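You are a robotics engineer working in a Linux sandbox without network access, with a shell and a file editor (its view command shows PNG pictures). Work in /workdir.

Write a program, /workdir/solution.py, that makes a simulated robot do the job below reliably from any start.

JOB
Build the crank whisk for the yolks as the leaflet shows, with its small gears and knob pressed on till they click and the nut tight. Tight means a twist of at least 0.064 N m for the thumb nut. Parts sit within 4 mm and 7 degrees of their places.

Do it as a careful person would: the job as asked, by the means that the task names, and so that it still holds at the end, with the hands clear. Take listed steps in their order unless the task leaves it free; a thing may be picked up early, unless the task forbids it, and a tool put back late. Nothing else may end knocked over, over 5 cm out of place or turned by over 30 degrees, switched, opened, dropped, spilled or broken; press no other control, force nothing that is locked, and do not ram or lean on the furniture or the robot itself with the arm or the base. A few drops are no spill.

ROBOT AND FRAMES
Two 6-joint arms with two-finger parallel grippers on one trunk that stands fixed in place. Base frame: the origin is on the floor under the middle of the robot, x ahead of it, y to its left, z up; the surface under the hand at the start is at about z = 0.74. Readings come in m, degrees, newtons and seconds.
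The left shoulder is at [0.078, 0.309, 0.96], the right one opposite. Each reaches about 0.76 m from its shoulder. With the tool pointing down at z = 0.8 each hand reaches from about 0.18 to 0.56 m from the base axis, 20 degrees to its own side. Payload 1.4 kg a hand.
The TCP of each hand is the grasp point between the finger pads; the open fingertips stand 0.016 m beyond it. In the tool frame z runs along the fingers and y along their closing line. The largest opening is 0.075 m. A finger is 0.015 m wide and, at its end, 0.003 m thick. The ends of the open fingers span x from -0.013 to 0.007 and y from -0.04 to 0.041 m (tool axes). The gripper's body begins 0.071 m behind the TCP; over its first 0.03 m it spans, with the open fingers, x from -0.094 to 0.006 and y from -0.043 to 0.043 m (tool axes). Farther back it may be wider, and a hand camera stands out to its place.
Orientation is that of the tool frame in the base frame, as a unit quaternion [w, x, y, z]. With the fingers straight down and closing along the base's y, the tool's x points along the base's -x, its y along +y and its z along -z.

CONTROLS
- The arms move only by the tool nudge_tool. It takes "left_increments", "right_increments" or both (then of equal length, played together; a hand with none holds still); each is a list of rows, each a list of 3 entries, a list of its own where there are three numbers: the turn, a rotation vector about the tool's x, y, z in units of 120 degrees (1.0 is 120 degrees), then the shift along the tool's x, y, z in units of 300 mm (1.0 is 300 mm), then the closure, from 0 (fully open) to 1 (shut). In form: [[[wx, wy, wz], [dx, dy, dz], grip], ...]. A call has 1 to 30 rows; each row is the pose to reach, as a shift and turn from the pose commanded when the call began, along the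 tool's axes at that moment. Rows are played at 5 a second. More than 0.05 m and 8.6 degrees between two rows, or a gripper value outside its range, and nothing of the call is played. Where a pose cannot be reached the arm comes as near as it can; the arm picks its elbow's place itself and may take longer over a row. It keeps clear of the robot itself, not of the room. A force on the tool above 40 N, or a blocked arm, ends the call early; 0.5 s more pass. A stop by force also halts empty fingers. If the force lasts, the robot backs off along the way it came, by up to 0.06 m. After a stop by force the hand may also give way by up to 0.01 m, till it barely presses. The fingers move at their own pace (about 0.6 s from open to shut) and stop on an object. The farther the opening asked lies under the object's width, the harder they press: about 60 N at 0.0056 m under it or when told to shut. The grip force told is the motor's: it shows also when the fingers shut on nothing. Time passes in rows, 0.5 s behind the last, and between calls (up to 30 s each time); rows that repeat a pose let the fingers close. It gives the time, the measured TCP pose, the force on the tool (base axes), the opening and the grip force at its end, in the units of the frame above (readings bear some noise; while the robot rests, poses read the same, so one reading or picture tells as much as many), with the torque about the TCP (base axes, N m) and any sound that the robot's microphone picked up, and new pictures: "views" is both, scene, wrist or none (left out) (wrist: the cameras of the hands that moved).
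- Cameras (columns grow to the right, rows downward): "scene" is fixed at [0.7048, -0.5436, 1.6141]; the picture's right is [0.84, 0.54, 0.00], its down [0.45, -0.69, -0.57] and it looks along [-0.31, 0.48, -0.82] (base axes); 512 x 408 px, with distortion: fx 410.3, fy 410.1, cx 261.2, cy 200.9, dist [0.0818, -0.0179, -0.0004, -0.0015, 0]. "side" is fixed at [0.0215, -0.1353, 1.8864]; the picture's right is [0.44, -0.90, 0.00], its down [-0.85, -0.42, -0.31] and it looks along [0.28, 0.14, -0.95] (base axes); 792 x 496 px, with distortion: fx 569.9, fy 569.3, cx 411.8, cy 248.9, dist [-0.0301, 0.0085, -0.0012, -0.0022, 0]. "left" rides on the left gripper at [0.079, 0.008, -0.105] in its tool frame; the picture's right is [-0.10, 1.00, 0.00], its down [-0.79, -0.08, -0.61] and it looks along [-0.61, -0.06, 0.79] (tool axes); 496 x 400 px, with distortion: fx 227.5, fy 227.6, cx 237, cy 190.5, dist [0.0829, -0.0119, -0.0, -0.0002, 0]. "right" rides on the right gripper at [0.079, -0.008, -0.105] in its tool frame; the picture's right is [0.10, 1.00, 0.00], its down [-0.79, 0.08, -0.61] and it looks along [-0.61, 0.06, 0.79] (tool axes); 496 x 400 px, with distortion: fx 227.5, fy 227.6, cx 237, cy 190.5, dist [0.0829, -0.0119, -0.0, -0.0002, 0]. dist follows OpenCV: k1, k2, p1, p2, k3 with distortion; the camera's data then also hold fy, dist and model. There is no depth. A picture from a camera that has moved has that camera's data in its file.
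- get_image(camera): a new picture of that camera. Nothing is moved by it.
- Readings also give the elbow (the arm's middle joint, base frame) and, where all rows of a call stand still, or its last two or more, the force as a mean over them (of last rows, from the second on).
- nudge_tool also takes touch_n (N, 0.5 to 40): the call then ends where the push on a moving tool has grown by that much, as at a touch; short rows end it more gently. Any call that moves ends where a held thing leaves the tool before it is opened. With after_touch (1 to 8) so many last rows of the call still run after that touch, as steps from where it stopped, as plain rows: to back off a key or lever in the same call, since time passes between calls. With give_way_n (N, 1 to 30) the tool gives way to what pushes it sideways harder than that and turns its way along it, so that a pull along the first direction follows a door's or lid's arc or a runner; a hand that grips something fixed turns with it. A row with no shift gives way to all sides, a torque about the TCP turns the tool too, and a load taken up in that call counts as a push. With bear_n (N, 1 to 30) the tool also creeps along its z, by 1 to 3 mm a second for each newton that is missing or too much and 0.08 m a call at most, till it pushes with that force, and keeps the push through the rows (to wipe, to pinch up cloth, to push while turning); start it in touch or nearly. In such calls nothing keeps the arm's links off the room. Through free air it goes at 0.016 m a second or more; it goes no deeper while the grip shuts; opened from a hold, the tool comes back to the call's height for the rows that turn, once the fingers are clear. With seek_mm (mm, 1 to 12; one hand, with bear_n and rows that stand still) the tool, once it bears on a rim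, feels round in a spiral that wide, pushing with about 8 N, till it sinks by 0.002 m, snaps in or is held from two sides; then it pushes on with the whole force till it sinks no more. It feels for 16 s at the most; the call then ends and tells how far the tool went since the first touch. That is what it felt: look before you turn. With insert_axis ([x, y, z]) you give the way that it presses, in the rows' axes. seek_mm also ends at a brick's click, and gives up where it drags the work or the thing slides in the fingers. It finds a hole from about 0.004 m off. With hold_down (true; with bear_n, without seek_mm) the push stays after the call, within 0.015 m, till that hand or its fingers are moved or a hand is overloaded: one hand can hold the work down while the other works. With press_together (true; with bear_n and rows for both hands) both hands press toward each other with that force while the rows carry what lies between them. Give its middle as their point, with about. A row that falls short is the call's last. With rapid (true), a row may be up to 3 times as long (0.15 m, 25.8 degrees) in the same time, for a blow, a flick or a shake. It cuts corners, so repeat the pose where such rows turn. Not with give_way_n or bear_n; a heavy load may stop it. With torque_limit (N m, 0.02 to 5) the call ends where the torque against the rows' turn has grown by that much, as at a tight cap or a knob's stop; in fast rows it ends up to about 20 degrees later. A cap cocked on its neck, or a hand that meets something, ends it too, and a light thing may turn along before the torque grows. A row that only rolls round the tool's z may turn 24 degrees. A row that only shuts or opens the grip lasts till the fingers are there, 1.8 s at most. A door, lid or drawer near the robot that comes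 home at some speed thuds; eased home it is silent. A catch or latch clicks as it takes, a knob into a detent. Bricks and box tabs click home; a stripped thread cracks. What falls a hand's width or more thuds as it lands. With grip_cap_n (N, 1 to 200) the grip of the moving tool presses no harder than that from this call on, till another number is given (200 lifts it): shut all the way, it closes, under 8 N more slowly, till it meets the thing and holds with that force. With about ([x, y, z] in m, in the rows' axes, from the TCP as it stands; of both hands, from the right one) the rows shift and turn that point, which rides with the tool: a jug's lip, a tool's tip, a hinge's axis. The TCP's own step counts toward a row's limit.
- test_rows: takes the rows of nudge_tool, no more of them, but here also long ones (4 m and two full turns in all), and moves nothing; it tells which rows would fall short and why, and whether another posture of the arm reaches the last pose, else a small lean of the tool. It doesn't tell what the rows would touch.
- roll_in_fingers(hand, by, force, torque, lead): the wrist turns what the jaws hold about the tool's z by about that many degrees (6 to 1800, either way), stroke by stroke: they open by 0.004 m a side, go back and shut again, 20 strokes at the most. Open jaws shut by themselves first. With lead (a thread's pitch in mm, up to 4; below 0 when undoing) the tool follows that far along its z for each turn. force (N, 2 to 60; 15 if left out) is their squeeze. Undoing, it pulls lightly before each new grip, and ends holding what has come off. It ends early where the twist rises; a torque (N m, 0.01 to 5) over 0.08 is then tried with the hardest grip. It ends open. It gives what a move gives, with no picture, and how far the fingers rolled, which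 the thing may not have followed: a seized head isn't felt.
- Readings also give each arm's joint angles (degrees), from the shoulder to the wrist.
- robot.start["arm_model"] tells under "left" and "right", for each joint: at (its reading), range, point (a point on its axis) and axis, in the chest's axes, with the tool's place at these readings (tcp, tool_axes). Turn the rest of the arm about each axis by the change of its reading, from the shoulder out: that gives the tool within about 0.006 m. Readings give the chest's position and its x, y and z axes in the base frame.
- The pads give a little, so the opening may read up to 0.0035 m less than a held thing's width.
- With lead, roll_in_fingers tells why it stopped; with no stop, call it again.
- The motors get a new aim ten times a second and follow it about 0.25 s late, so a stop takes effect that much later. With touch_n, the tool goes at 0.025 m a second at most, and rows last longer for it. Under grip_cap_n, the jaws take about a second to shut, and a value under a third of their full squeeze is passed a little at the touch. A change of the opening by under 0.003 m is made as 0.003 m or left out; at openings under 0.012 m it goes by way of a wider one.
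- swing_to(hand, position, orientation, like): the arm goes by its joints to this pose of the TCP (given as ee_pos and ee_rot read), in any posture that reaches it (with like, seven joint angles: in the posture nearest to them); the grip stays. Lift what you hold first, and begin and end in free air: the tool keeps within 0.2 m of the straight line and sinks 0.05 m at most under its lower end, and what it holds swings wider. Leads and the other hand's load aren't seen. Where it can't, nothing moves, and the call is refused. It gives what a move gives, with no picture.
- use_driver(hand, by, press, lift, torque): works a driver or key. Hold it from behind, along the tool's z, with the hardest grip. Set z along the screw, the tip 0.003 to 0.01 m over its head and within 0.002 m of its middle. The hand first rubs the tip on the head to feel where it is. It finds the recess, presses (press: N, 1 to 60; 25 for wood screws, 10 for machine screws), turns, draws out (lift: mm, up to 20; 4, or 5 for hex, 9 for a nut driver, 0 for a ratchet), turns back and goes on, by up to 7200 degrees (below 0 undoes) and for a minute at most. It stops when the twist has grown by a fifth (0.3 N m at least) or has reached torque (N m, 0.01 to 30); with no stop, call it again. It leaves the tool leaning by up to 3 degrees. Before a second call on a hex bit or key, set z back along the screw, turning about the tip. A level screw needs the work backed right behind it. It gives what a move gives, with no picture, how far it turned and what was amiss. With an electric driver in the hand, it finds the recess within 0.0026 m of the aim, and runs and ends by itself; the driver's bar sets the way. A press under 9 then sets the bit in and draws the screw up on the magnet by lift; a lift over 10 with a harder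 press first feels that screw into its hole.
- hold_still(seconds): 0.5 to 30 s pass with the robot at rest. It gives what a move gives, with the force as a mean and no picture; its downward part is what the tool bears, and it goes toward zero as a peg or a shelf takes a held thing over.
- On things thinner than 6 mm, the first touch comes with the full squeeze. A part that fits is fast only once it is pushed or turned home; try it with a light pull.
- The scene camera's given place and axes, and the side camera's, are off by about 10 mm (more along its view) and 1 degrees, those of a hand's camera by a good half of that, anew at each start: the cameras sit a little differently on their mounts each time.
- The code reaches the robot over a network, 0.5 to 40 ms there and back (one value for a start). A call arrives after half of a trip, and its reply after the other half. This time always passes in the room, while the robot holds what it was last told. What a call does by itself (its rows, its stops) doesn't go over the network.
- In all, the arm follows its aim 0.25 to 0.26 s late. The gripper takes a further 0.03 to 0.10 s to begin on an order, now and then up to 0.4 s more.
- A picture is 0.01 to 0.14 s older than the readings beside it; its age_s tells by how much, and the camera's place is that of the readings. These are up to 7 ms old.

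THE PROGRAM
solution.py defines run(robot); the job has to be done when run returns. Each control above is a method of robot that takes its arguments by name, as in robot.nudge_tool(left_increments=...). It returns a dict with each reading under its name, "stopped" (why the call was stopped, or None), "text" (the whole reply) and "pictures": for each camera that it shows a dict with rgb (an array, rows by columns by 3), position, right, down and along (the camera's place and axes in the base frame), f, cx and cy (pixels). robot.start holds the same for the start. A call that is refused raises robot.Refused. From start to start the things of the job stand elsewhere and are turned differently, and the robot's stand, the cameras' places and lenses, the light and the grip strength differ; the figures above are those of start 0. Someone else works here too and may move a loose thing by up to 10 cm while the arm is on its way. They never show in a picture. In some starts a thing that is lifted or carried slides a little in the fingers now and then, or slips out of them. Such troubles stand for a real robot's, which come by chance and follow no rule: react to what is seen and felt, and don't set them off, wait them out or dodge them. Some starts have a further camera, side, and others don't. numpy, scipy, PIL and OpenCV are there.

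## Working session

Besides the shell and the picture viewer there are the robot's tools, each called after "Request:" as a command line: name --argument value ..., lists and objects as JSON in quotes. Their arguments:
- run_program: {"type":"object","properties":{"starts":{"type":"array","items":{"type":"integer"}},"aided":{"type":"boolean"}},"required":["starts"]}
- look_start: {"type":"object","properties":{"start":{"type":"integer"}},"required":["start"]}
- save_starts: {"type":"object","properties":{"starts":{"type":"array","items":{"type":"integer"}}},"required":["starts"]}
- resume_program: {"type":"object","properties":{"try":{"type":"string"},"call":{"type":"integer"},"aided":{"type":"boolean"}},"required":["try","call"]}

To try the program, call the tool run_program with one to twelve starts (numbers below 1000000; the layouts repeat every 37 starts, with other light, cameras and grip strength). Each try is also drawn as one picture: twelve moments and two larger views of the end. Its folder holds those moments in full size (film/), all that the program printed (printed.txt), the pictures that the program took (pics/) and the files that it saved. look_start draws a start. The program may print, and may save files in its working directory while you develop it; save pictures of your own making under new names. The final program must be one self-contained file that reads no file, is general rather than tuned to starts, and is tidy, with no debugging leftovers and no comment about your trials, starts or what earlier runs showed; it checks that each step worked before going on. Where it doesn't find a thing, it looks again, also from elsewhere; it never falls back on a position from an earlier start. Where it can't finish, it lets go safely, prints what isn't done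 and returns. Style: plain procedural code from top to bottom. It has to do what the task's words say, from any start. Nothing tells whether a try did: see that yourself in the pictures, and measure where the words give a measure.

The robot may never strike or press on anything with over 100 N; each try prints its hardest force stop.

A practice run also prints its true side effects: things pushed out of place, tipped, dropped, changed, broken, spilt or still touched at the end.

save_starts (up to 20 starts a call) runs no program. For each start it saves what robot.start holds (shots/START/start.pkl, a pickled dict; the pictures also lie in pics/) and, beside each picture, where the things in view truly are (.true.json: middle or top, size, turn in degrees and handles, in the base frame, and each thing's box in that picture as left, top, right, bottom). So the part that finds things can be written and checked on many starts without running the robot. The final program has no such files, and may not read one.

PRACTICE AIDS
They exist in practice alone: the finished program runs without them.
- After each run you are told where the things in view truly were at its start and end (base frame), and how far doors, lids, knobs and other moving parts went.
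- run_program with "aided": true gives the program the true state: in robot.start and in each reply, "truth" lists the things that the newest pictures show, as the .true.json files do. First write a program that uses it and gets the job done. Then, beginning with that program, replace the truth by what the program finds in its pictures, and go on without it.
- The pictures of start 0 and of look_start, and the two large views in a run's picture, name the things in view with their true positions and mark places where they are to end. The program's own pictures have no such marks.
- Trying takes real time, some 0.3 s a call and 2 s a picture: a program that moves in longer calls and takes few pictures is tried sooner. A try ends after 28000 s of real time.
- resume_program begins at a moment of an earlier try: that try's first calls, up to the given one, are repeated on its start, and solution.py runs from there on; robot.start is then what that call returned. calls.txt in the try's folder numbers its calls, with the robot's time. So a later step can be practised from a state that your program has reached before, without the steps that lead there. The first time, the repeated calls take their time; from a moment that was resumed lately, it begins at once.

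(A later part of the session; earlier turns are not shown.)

View /workdir/tmp/a.png

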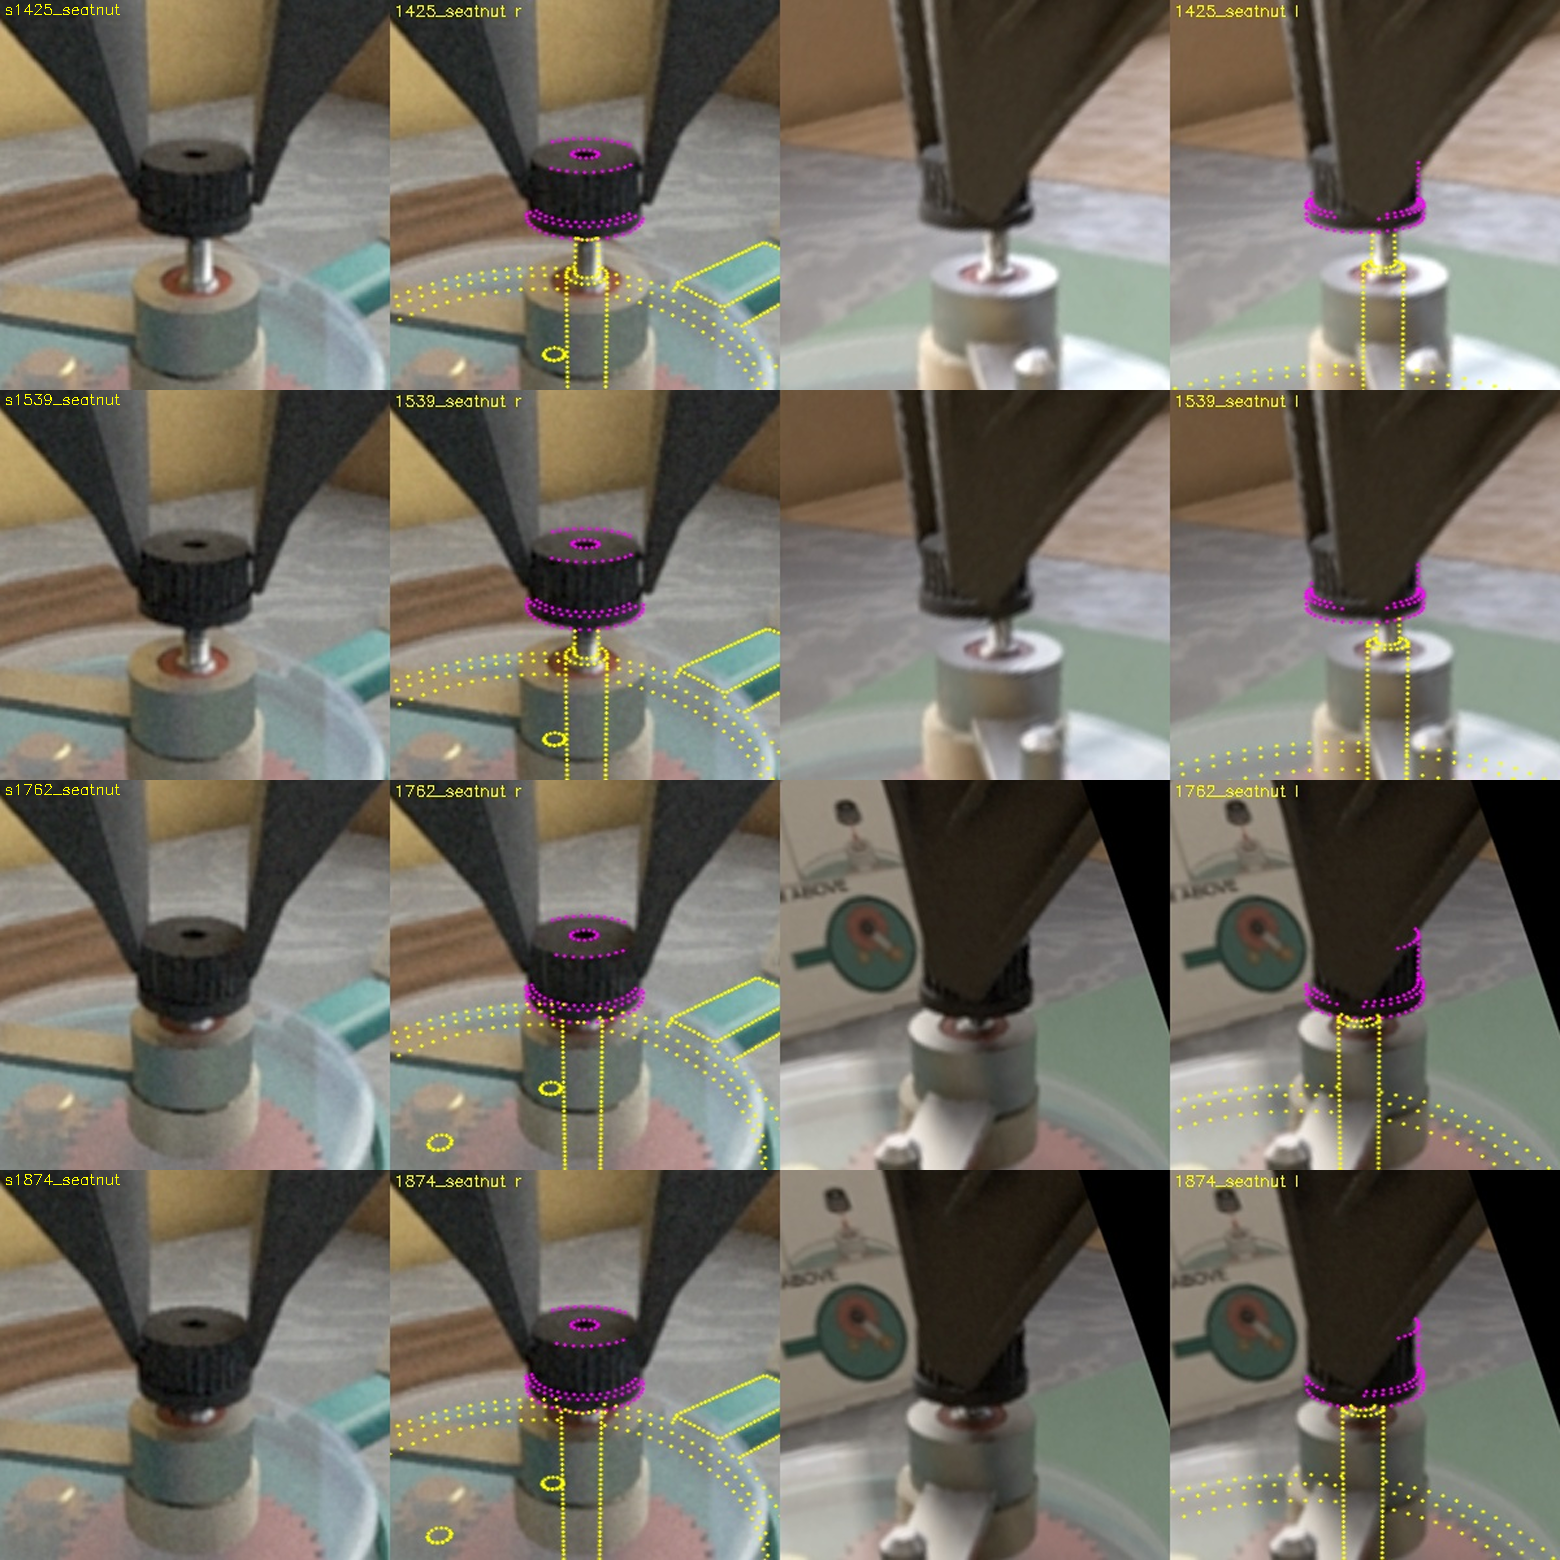

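```bash
cd /workdir && wc -l src/*.py && cat src/a_arm.py
```

```text
   353 src/a_arm.py
   240 src/b_calib.py
    40 src/base.py
   256 src/c_fit.py
   102 src/d_parts.py
   200 src/e_space.py
    22 src/exp10.py
    23 src/exp11.py
    11 src/exp12.py
    19 src/exp13.py
     3 src/exp14.py
    49 src/exp2.py
    53 src/exp3.py
    54 src/exp4.py
    13 src/exp5.py
     3 src/exp6.py
    33 src/exp7.py
    44 src/exp8.py
    22 src/exp9.py
    30 src/exp_cal.py
    13 src/exp_move.py
   326 src/f_find.py
   194 src/g_look.py
   251 src/h_grip.py
   268 src/i_carry.py
   248 src/j_seat.py
   153 src/k_fit.py
   150 src/l_nut.py
   185 src/m_job.py
    77 src/zdev.py
  3435 total
import re

import numpy as np
import cv2
from scipy.ndimage import gaussian_filter1d
from scipy.sparse import csr_matrix
from scipy.sparse.csgraph import dijkstra
from scipy.spatial import cKDTree
from scipy.spatial.transform import Rotation

TABLE = 0.74
SIDE = {"left": 1.0, "right": -1.0}
OTHER = {"left": "right", "right": "left"}
UP = np.array([0.0, 0.0, 1.0])
DOWN = np.diag([-1.0, 1.0, -1.0])

# The arm with its upper arm upright and the tool pointing down.
JOINT_AXES = np.array([[0, 0, 1], [0, 1, 0], [0, 1, 0], [0, 1, 0], [1, 0, 0], [0, 0, 1]], float)
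JOINT_POINTS = np.array([[0.06, 0, 0.96], [0.08, 0, 0.96], [0.08, 0, 1.224],
                         [0.325, 0, 1.284], [0.325, 0, 1.21], [0.325, 0, 1.21]])
TCP_HOME = np.array([0.281, 0, 1.0437])
JOINT_LOW = np.radians([-140, -80, -68, -172, -80, -114])
JOINT_HIGH = np.radians([140, 110, 78, -10, 80, 114])
LINK_MASSES = np.array([0, 1.5, 1.0, 0.45, 0.4, 0.7])
LINK_CENTRES = np.array([[0.06, 0, 0.94], [0.08, 0, 1.09], [0.2, 0, 1.27],
                         [0.36, 0, 1.25], [0.325, 0, 1.2], [0.325, 0, 1.12]])
FRICTION = np.radians([0.07, 0.35, 0.12, 0.13, 0.13, 0.13])
STIFFNESS = np.array([80, 80, 80, 10, 10, 10])
PLAY = np.radians([0.115, 0, 0, 0, 0, 0.035])
WRIST_PLAY = np.radians([0, 0, 0, 0.125, 0.1, 0])

# What separates the true arm from its readings: base shift and turn, joint offsets,
# camera shift and turn, sag per newton metre of joints 2 to 5, and a factor on the play.
ERROR_MEAN = np.r_[0, 0, 0, np.radians([0, -1, 0]), np.radians([0, 0.3, 0.3, 0, 0, 0]), np.zeros(6),
                   np.radians([0.037, 0.03, 0.33, 0.35]), 1.0]
ERROR_SPREAD = np.r_[0.012, 0.012, 0.003, np.radians([0.5, 0.5, 0.5]), np.radians([0.5, 0.5, 0.5, 3, 2, 1.5]),
                     0.006, 0.006, 0.006, np.radians([0.8, 0.8, 0.8]),
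                     np.radians([0.008, 0.02, 0.08, 0.1]), 0.15]

WORLD = {}
ARMS = {}


class Trouble(Exception):
    """A step did not go as planned."""


class Lost(Trouble):
    """The whisk does not show in its place."""


def unit(v):
    return np.asarray(v, float) / np.linalg.norm(v, axis=-1, keepdims=True)


def turn(v):
    """Rotation matrices of rotation vectors."""
    return Rotation.from_rotvec(v).as_matrix()


def turn_vector(R):
    return Rotation.from_matrix(R).as_rotvec()


def frame(R=np.eye(3), p=(0, 0, 0)):
    R = np.asarray(R)
    M = np.zeros(R.shape[:-2] + (4, 4))
    M[..., :3, :3], M[..., :3, 3], M[..., 3, 3] = R, p, 1
    return M


def inverse(M):
    R = np.swapaxes(M[..., :3, :3], -1, -2)
    return frame(R, -(R @ M[..., :3, 3:])[..., 0])


def place(M, points):
    return np.asarray(points) @ M[:3, :3].T + M[:3, 3]


def shifted(M, d):
    return frame(M[..., :3, :3], M[..., :3, 3] + d)


def yaw_turn(degrees):
    return turn(UP * np.radians(degrees))


def heading(v):
    return np.degrees(np.arctan2(v[1], v[0]))


def wrap(degrees):
    return (degrees + 180) % 360 - 180


def angle_between(a, b):
    return np.degrees(np.arccos(np.clip(unit(a) @ unit(b), -1, 1)))


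def tool_turn(yaw, pitch=0.0, roll=0.0):
    """Tool pointing down, leaning by pitch toward the heading yaw, with its camera behind it."""
    return Rotation.from_euler("ZYX", [yaw, -pitch, roll], degrees=True).as_matrix() @ DOWN


def between(A, B, share):
    w = turn_vector(A[:3, :3].T @ B[:3, :3])
    return frame(A[:3, :3] @ turn(w * share), A[:3, 3] + (B[:3, 3] - A[:3, 3]) * share)


def nudged(M, twist):
    """Poses shifted by the first half of a twist and turned in place by its second half."""
    return frame(turn(twist[..., 3:]) @ M[..., :3, :3], M[..., :3, 3] + twist[..., :3])


def twist_between(A, B):
    return np.concatenate([B[..., :3, 3] - A[..., :3, 3],
                           turn_vector(B[..., :3, :3] @ np.swapaxes(A[..., :3, :3], -1, -2))], -1)


def shoulder(hand):
    return np.array([0.06, 0.3 * SIDE[hand], 0.96])


def link_frames(hand, q):
    q = np.asarray(q)
    M, links = frame(p=(0, 0.3 * SIDE[hand], 0)), []
    for j in range(6):
        R = turn(q[..., j, None] * JOINT_AXES[j])
        M = M @ frame(R, JOINT_POINTS[j] - R @ JOINT_POINTS[j])
        links.append(M)
    return links


def forward(hand, q):
    return link_frames(hand, q)[-1] @ frame(DOWN, TCP_HOME)


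def backward(hand, M):
    """Joint angles for a read pose; beyond reach, the elbow's angle runs past its limit."""
    R = M[..., :3, :3]
    W = M[..., :3, 3] - 0.1663 * R[..., 2] - 0.044 * R[..., 0] - shoulder(hand)
    q1 = np.arctan2(W[..., 1], W[..., 0])
    Q = turn(-q1[..., None] * UP) @ R @ DOWN
    lean = np.arctan2(Q[..., 0, 2], Q[..., 2, 2])
    q5 = -np.arcsin(np.clip(Q[..., 1, 2], -1, 1))
    q6 = np.arctan2(Q[..., 1, 0], Q[..., 1, 1])
    r = np.hypot(W[..., 0], W[..., 1]) - 0.02 + 0.074 * np.sin(lean)
    z = W[..., 2] + 0.074 * np.cos(lean)
    a, b, d = 0.264, np.hypot(0.245, 0.06), np.hypot(r, z)
    q2 = np.arctan2(r, z) - np.arccos(np.clip((a * a + d * d - b * b) / (2 * a * d), -1, 1))
    q3 = np.pi / 2 + np.arctan2(0.06, 0.245) - np.arccos(np.clip((a * a + b * b - d * d) / (2 * a * b), -1, 1))
    return np.stack([q1, q2, q3, lean - q2 - q3, q5, q6], -1)


def gravity_torques(hand, q):
    links = link_frames(hand, q)
    moment, mass, torques = 0.0, 0.0, []
    for j in range(5, -1, -1):
        R, p = links[j][..., :3, :3], links[j][..., :3, 3]
        moment = moment + LINK_MASSES[j] * (R @ LINK_CENTRES[j] + p)
        mass += LINK_MASSES[j]
        lever = moment - mass * (R @ JOINT_POINTS[j] + p)
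        torques.append((np.cross(lever, -9.81 * UP) * (R @ JOINT_AXES[j])).sum(-1))
    return np.stack(torques[::-1], -1)


def true_tool(hand, q, play=0.0, errors=None):
    """Where the tool truly is when the motors read q."""
    e = ARMS[hand]["errors"] if errors is None else errors
    torques = gravity_torques(hand, q)
    q = q + e[6:12] + np.r_[0, e[18:22], 0] * torques + WRIST_PLAY * np.tanh(torques / 0.05) + e[22] * play
    R = turn(e[3:6])
    return frame(R, shoulder(hand) - R @ shoulder(hand) + e[:3]) @ forward(hand, q)


def camera_mount(hand, errors=None):
    e = np.zeros(23) if errors is None else errors
    R = Rotation.from_euler("ZYZ", [-174.4 * SIDE[hand], 37.727, -90.035], degrees=True).as_matrix()
    return frame(R, (0.0792, 0.0077 * SIDE[hand], -0.10477)) @ frame(turn(e[15:18]), e[12:15])


def joints_for(hand, M, play=0.0):
    """The motor angles that truly bring the tool to M (one pose or a stack of them)."""
    aim = M
    for _ in range(3):
        q = backward(hand, aim)
        aim = forward(hand, q) @ inverse(true_tool(hand, q, play)) @ M
    return backward(hand, aim)


def tool(hand):
    arm = ARMS[hand]
    return true_tool(hand, arm["q"], arm["play"])


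def camera_frame(picture):
    u, _, v = np.linalg.svd(np.array([picture["right"], picture["down"], picture["along"]]).T)
    return frame(u @ v, picture["position"])


def read_joints(hand, reply):
    picture = reply["pictures"].get(hand)
    if picture is not None:
        return backward(hand, camera_frame(picture) @ inverse(camera_mount(hand)))
    w, x, y, z = reply[hand + "_ee_rot"]
    return backward(hand, frame(Rotation.from_quat([x, y, z, w]).as_matrix(), reply[hand + "_ee_pos"]))


def listen(reply):
    if "snap" in reply["text"] or "click" in reply["text"]:
        WORLD["clicked"] = True


def take_readings(reply, hand, via=()):
    """Note a reply for the hand that moved; via are the joint angles that it passed."""
    arm = ARMS[hand]
    q = read_joints(hand, reply)
    way = [arm["q"]] + [v + (q - via[-1]) for v in via[:-1]] + [q]
    for a, b in zip(way, way[1:]):
        arm["play"] = np.clip(arm["play"] - (b - a), -PLAY, PLAY)
    arm.update(q=q, gap=reply[hand + "_finger_gap"], squeeze=reply[hand + "_finger_force"],
               twist=reply[hand + "_wrist_torque"][2])
    WORLD["reply"] = reply
    listen(reply)


def begin(robot):
    WORLD.update(robot=robot, reply=robot.start, things=[], doubted=[], undone=[], sweeps=0, floor=TABLE,
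                 table=(0.3, -0.35, 0.55), random=np.random.default_rng(0))
    for hand in SIDE:
        q = read_joints(hand, robot.start)
        ARMS[hand] = dict(q=q, aim=q.copy(), play=np.zeros(6), sag=np.zeros(6), errors=ERROR_MEAN.copy(),
                          grip=0.0, held=None, barred=False, trail=[q])
        take_readings(robot.start, hand)


def grip_for(gap):
    return float(np.clip(1 - gap / 0.075, 0, 1))


def rows_for(hand, aims, grips):
    steps = inverse(forward(hand, ARMS[hand]["aim"])) @ forward(hand, aims)
    return {hand + "_increments": [[(np.degrees(turn_vector(D[:3, :3])) / 120).tolist(), (D[:3, 3] / 0.3).tolist(), float(g)]
                                   for D, g in zip(steps, grips)]}


def play_rows(hand, aims, grips, **options):
    """Send motor aims as the rows of one call. The arm halts before a row that it cannot reach, and is then barred."""
    arm, robot, aims = ARMS[hand], WORLD["robot"], np.array(aims)
    short = np.any(aims != arm["aim"]) and re.search(r"short: row (\d+)", robot.test_rows(**rows_for(hand, aims, grips))["text"])
    if short:
        note("BARRED", hand, np.degrees(aims[int(short[1]) - 1]).round(), body_room(hand, aims[int(short[1]) - 1]), arms_apart(hand, aims[int(short[1]) - 1]), short.string[:150])  #dev
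        count = int(short[1]) - 1
        aims[count:] = aims[count - 1] if count else arm["aim"]
    reply = robot.nudge_tool(**rows_for(hand, aims, grips), **options)
    take_readings(reply, hand, [] if reply["stopped"] else list(aims))
    missed = re.search(r"out of reach.*?row (\d+)", reply["text"])
    if missed:
        note("REACH", hand, np.degrees(arm["q"]).round(), body_room(hand, arm["q"]), arms_apart(hand, arm["q"]), np.degrees(aims[-1]).round())  #dev
        aims = np.r_[[arm["aim"]], aims][:int(missed[1])]
    arm.update(aim=arm["q"].copy() if reply["stopped"] else aims[-1], grip=float(grips[-1]), barred=bool(short or missed))
    return reply


def relax(hand):
    """Make the pose where an arm stands the one that its motors aim at."""
    arm, reply = ARMS[hand], WORLD["reply"]
    here = read_joints(hand, dict(reply, pictures={}))
    take_readings(WORLD["robot"].swing_to(hand=hand, position=list(reply[hand + "_ee_pos"]), orientation=list(reply[hand + "_ee_rot"]),
                                          like=list(reply[hand + "_joint angles"])), hand)
    arm.update(aim=here, sag=np.zeros(6))


def jacobian(hand, q, point):
    """How each joint shifts a point of the tool and turns the tool, as columns."""
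    links = link_frames(hand, q)
    axes = np.array([M[:3, :3] @ axis for M, axis in zip(links, JOINT_AXES)])
    pivots = np.array([place(M, p) for M, p in zip(links, JOINT_POINTS)])
    return np.c_[np.cross(axes, point - pivots), axes].T


def load_lead(hand, q):
    """How far the motors must aim beyond a posture to bear what the hand holds."""
    arm = ARMS[hand]
    if arm["held"] is None:
        return np.zeros(6)
    kind = arm["held"]["kind"]
    middle = spot_of(kind, forward(hand, q) @ arm["hold"])
    return 9.81 * HANDLING[kind]["mass"] * jacobian(hand, q, middle)[2] / STIFFNESS


def row_count(hand, a, b, speed):
    """Rows needed between two postures at a speed in metres per row."""
    poses = forward(hand, np.linspace(a, b, 21))
    steps = twist_between(poses[:-1], poses[1:])
    shift, angle = np.linalg.norm(steps[:, :3], axis=1).max(), np.degrees(np.linalg.norm(steps[:, 3:], axis=1).max())
    return int(np.ceil(max(1, 20 * shift / speed, 20 * angle / min(7.0, 400 * speed))))


def drive(hand, way, extra=0.0, free=True, grip=None, rest=1, **options):
    """Pass joint angles row by row, leading each joint by its friction, its play and its sag.

    extra is added to the aims, to push. After a move in free air the sag is reckoned anew.
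    """
    arm = ARMS[hand]
    play, last, aims = arm["play"], arm["q"], []
    lead = np.clip(arm["aim"] - arm["q"] - arm["sag"] - load_lead(hand, last), -FRICTION, FRICTION)
    for row in way:
        change = row - play - last
        moving = np.abs(change) > np.radians(0.02)
        play = np.where(moving, -PLAY * np.sign(change), play)
        lead = np.where(moving, FRICTION * np.sign(change), lead)
        last = np.where(moving, row - play, last)
        aims.append(last + lead + arm["sag"] + load_lead(hand, last))
    aims = list(np.array(aims) + extra)
    aims = list(np.linspace(arm["aim"], aims[0], row_count(hand, arm["aim"], aims[0], 0.045) + 1)[1:-1]) + aims
    aims += [aims[-1]] * rest
    for part in np.array_split(aims, (len(aims) + 23) // 24):
        reply = play_rows(hand, part, [arm["grip"] if grip is None else grip] * len(part), **options)
        if reply["stopped"] or arm["barred"]:
            return reply
    if free and arm["held"] is not None: weigh(hand, last)  #dev
    if free and np.linalg.norm((forward(hand, last) - forward(hand, arm["q"]))[:3, 3]) < 0.01:
        arm["sag"] = arm["sag"] + 0.5 * (last - arm["q"])
    return reply


def swing(hand, postures, speed=0.035, **options):
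    """Go by the joints through postures, easing into the last one."""
    way = [ARMS[hand]["q"]]
    for q in np.reshape(postures, (-1, 6)):
        way += list(np.linspace(way[-1], q, row_count(hand, way[-1], q, speed) + 1)[1:])
    ease = [way[-1] + (way[-2] - way[-1]) * share for share in (0.4, 0.1, 0)]
    return drive(hand, way[1:-1] + ease, **options)


def move(hand, goal, speed=0.012, **options):
    """Go in a straight line to a true tool pose, easing in."""
    here = tool(hand)
    count = row_count(hand, ARMS[hand]["q"], joints_for(hand, goal), speed)
    shares = np.r_[1:count, count - 0.4, count - 0.1, count] / count
    return drive(hand, joints_for(hand, np.array([between(here, goal, s) for s in shares])), **options)


def set_grip(hand, grip, **options):
    return play_rows(hand, [ARMS[hand]["aim"]] * 3, [grip] * 3, **options)


def shut_on(hand, width, **options):
    """Shut the fingers on something of a known width, slowly till they have met it."""
    grips = [grip_for(gap) for gap in width + np.array([0.006, 0.0025, -0.001, -0.0045]) if gap > 0.012] + [1.0] * 3
    return play_rows(hand, [ARMS[hand]["aim"]] * len(grips), grips, **options)
```

```bash
cd /workdir && cat src/e_space.py
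```

```text
def finger_balls():
    """Balls that fill a finger: x, outward from the pad, z and radius."""
    z, back, thick = FINGER_SECTIONS[::-1].T
    balls, at = [], 0.0144
    while at > -0.06:
        r = np.interp(at, z, thick) / 2
        first = np.interp(at, z, back) + min(r, 0.001)
        balls += [(x, r, at, r) for x in np.linspace(first, 0.0065 - r, 2 + int((0.0065 - r - first) / max(1.5 * r, 0.003)))]
        at -= max(1.3 * r, 0.003)
    return np.array(balls + [(-0.088, y, -0.062, 0.008) for y in (0.006, 0.018)])


FINGER_BALLS = finger_balls()
HAND_BALLS = np.array([(x, y, -78, 16) for x in (-78, -55, -32, -9) for y in (-44, -22, 0, 22, 44)]
                      + [(-44, 0, z, 35) for z in (-105, -135, -166)]
                      + [(x, 0, -122, 10) for x in (0, 15, 30, 45, 60)]
                      + [(86 + 0.79 * a, y, 0.61 * a - 114, 14) for a in (-11, 0, 11) for y in (-17, 0, 17)]) / 1000
# Balls along the links: the joint that carries each, its place in the upright arm, and its radius.
ARM_BALLS = [(1, (0.08, 0, z), 0.05) for z in (1.03, 1.1, 1.17, 1.224)] \
    + [(2, (x, 0, 1.284), 0.045) for x in (0.08, 0.125, 0.175, 0.225, 0.275, 0.325)] \
    + [(3, (0.33, 0, 1.24), 0.048), (3, (0.389, 0, 1.214), 0.048)]
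BULK_BALLS = np.array([(-6, 0, -5, 30), (-25, 0, -40, 52), (-44, 0, -75, 68), (-44, 0, -125, 42), (-44, 0, -166, 42),
                       (30, 0, -122, 28), (86, 0, -114, 36)]) / 1000
JOINT_REACH = np.array([0.4, 0.4, 0.35, 0.25, 0.2, 0.13])
PARK = np.radians([40, -20, 15, -17, 0, 40])
# Beyond this angle of the elbow, what is learnt about an arm's sag holds nowhere else.
STRETCHED = np.radians(-50)


def mirrored(hand, q):
    side = SIDE[hand]
    return q * (side, 1, 1, 1, side, side)


def hand_balls(gap):
    fingers = [FINGER_BALLS * (1, side, 1, 1) + (0, side * gap / 2, 0, 0) for side in (-1, 1)]
    return np.concatenate(fingers + [HAND_BALLS])


def arm_balls(hand, q):
    """Centres of the links' balls for a stack of postures, and their radii."""
    links = link_frames(hand, q)
    centres = [links[j][..., :3, :3] @ at + links[j][..., :3, 3] for j, at, _ in ARM_BALLS]
    return np.stack(centres, -2), np.array([r for _, _, r in ARM_BALLS])


def bulk_balls(hand, q):
    """A few large balls round a whole arm and what it holds."""
    arm, balls = ARMS[hand], BULK_BALLS
    if arm["held"] is not None:
        points = skin_points(arm["held"]["kind"], arm["hold"], 30)
        balls = np.r_[balls, np.c_[points, np.full(len(points), 0.008)]]
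    centres, radii = arm_balls(hand, q)
    M = forward(hand, q)
    ends = balls[:, :3] @ np.swapaxes(M[..., :3, :3], -1, -2) + M[..., None, :3, 3]
    return np.concatenate([centres, ends], -2), np.r_[radii, balls[:, 3]]


def obstacles(*but):
    """A search tree of the surfaces of all known things but these and the held ones."""
    but = [id(thing) for thing in but + tuple(arm["held"] for arm in ARMS.values())]
    things = [thing for thing in WORLD["things"] if id(thing) not in but]
    key = b"".join(thing["pose"].tobytes() for thing in things)
    trees = WORLD.setdefault("trees", {})
    if key not in trees:
        if len(trees) > 5:
            trees.clear()
        points = [place(thing["pose"], SKINS[thing["kind"]]) for thing in things]
        trees[key] = cKDTree(np.concatenate(points + [np.zeros((1, 3))]), balanced_tree=False, compact_nodes=False)
    return trees[key]


def ball_room(centres, radii, tree, most):
    """The least gap, up to most, between each set of balls and the table, the wall, its shelf and the things."""
    radii, z, wall = 1.15 * radii, centres[..., 2], WORLD["table"][2] - 0.015 - centres[..., 1]
    gaps = np.min([z - WORLD["floor"], wall, 1.32 + 0.6 * wall - z], 0) - radii
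    least = np.minimum(gaps.min(-1), most)
    for low, high in ((0.015, 0.06), (0.005, 0.015), (-1, 0.005)):
        sets, group = np.flatnonzero(least > -0.001), (radii > low) & (radii <= high)
        if group.any() and len(sets):
            gaps = tree.query(centres[sets][:, group], distance_upper_bound=radii[group].max() + most)[0] - radii[group]
            least[sets] = np.minimum(least[sets], gaps.min(-1))
    return least


def hand_room(poses, balls, tree, most=0.012):
    return ball_room(balls[:, :3] @ np.swapaxes(poses[:, :3, :3], 1, 2) + poses[:, None, :3, 3], balls[:, 3], tree, most)


def body_room(hand, q):
    """The gap between a hand and the robot's own stand and upper arm, or between the arm and the robot's mast,
    beyond what the robot keeps free itself."""
    M, balls = forward(hand, q), np.r_[HAND_BALLS, [(-0.006, y, -0.003, 0.019) for y in (-0.025, 0.025)]]
    centres = balls[:, :3] @ np.swapaxes(M[..., :3, :3], -1, -2) + M[..., None, :3, 3]
    links, radii = arm_balls(hand, q)
    stand = np.linalg.norm(np.maximum(np.abs(centres - (0, 0, 0.6)) - (0.165, 0.42, 0.25), 0), axis=-1) - 0.005
    upper = np.linalg.norm(centres[..., None, :] - links[..., None, :4, :], axis=-1).min(-1) - 0.07
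    base = np.linalg.norm(centres - shoulder(hand) + 0.02 * UP, axis=-1) - 0.08
    both = np.concatenate([centres, links], -2)
    mast = np.hypot(both[..., 0] + 0.035, both[..., 1]) - 0.07 - 0.1 * (both[..., 2] > 1.38) - np.r_[balls[:, 3], radii]
    return np.minimum((np.min([stand, upper, base], 0) - balls[:, 3]).min(-1), mast.min(-1))


def arms_apart(hand, q, other=None):
    """The gap between an arm in each of some postures and the other arm."""
    a, ra = bulk_balls(hand, q)
    b, rb = bulk_balls(OTHER[hand], ARMS[OTHER[hand]]["q"] if other is None else other)
    return (np.linalg.norm(a[..., None, :] - b, axis=-1) - ra[:, None] - rb).min((-1, -2))


def posture_room(hand, q, most=0.03, other=True):
    """The free room round an arm and what it holds, in each of some postures."""
    arm, tree = ARMS[hand], obstacles()
    balls = hand_balls(arm["gap"])
    if arm["held"] is not None:
        skin = SKINS[arm["held"]["kind"]]
        skin = place(arm["hold"], skin[::max(1, len(skin) // 250)])
        balls = np.r_[balls, np.c_[skin, np.zeros(len(skin))]]
    room = np.minimum(hand_room(true_tool(hand, q), balls, tree, most), ball_room(*arm_balls(hand, q), tree, most))
    room = np.where(body_room(hand, q) > 0, room, -1)
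    return np.minimum(room, arms_apart(hand, q) - 0.005) if other else room


def joint_margin(q):
    """Degrees left to the nearest joint limit."""
    return np.degrees(np.minimum(q - JOINT_LOW, JOINT_HIGH - q).min(-1))


def rough_joints(hand, poses):
    """A quick guess at joints_for, for many poses."""
    e = ARMS[hand]["errors"]
    R = turn(e[3:6])
    return backward(hand, inverse(frame(R, shoulder(hand) - R @ shoulder(hand) + e[:3])) @ poses) - e[6:12]


def route(hand, goal, count):
    """Postures that lead an arm to goal with room to spare, or None; count tells how many are tried at random.
    A load is kept over the table if it can be."""
    start = ARMS[hand]["q"]
    ends = np.array([start, goal])
    slack, tips = posture_room(hand, ends), forward(hand, ends)[:, :3, 3]
    random = WORLD["random"]
    raised = [q + np.radians([0, -lift, back, lift - back, 0, 0]) for q in (start, goal, (start + goal) / 2)
              for lift, back in ((6, 0), (14, 0), (14, 10), (28, 10), (40, 25))]
    scattered = start + (goal - start) * np.clip(random.uniform(-0.2, 1.2, (count, 1)), 0, 1)
    scattered += np.radians([0, -20, 0, 10, 0, 0] + random.normal(size=(count, 6)) * 18) * random.uniform(0.4, 1.3, (count, 1))
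    nodes = np.clip(np.r_[raised, scattered, ARMS[hand]["trail"], [mirrored(hand, PARK)]], JOINT_LOW + 0.05, JOINT_HIGH - 0.05)
    nodes = np.r_[ends, nodes[posture_room(hand, nodes) > 0.015]]
    lengths = np.linalg.norm((nodes[:, None] - nodes[None]) * JOINT_REACH, axis=-1) + 0.03
    if ARMS[hand]["held"] is not None:
        lengths += 0.4 * ~on_table(forward(hand, nodes)[:, :3, 3], 0.04)
    checked = set()
    for _ in range(400):
        total, before = dijkstra(lengths, indices=0, return_predecessors=True)
        if np.isinf(total[1]):
            return None
        path = [1]
        while path[-1]:
            path.append(before[path[-1]])
        for a, b in set(zip(path, path[1:])) - checked:
            q = np.linspace(nodes[a], nodes[b], 5 + int(np.linalg.norm((nodes[a] - nodes[b]) * JOINT_REACH) / 0.015))
            away = np.linalg.norm(forward(hand, q)[:, None, :3, 3] - tips, axis=-1)
            if (posture_room(hand, q) < np.minimum(0.028, (np.minimum(slack * 0.6, slack) - 0.001 + 0.2 * away).min(1))).any():
                lengths[a, b] = lengths[b, a] = np.inf
                break
            checked.add((a, b))
        else:
            return nodes[path[-2::-1]]
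    return None


def park(hand):
    """Bring an arm up and aside. False if it finds no way."""
    goal = mirrored(hand, PARK)
    return np.abs(ARMS[hand]["q"] - goal).max() < 0.1 or any(travel(hand, goal, False) for _ in range(2))


def travel(hand, goal, make_way=True, **options):
    """Bring an arm to a posture round all obstacles; the other arm makes way if it must. False if there is no way."""
    arm = ARMS[hand]
    way = route(hand, goal, 50) if arms_apart(hand, goal) > (0.05 if make_way else 0.01) else None
    if way is None and make_way and not park(OTHER[hand]) and park(hand):
        park(OTHER[hand])
    if way is None and arms_apart(hand, goal) > 0.01:
        way = route(hand, goal, 120)
    if way is None:
        return False
    arm["trail"] = np.r_[[arm["q"]], way]
    if arm["q"][2] < STRETCHED:
        arm["sag"] = np.zeros(6)
    reply = swing(hand, way, **options)
    if reply["stopped"]:
        raise Trouble(f"the {hand} arm was stopped on its way: {reply['stopped']}")
    miss = twist_between(forward(hand, arm["q"]), forward(hand, goal))
    if np.linalg.norm(miss[:3]) > 0.01 and not arm["barred"]:
        note("RESYNC", hand, 1000 * miss[:3], np.degrees(miss[3:]), np.degrees(arm["sag"]))  #dev
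        relax(hand)
    return np.linalg.norm(miss[:3]) < 0.02 and np.linalg.norm(miss[3:]) < 0.07
```

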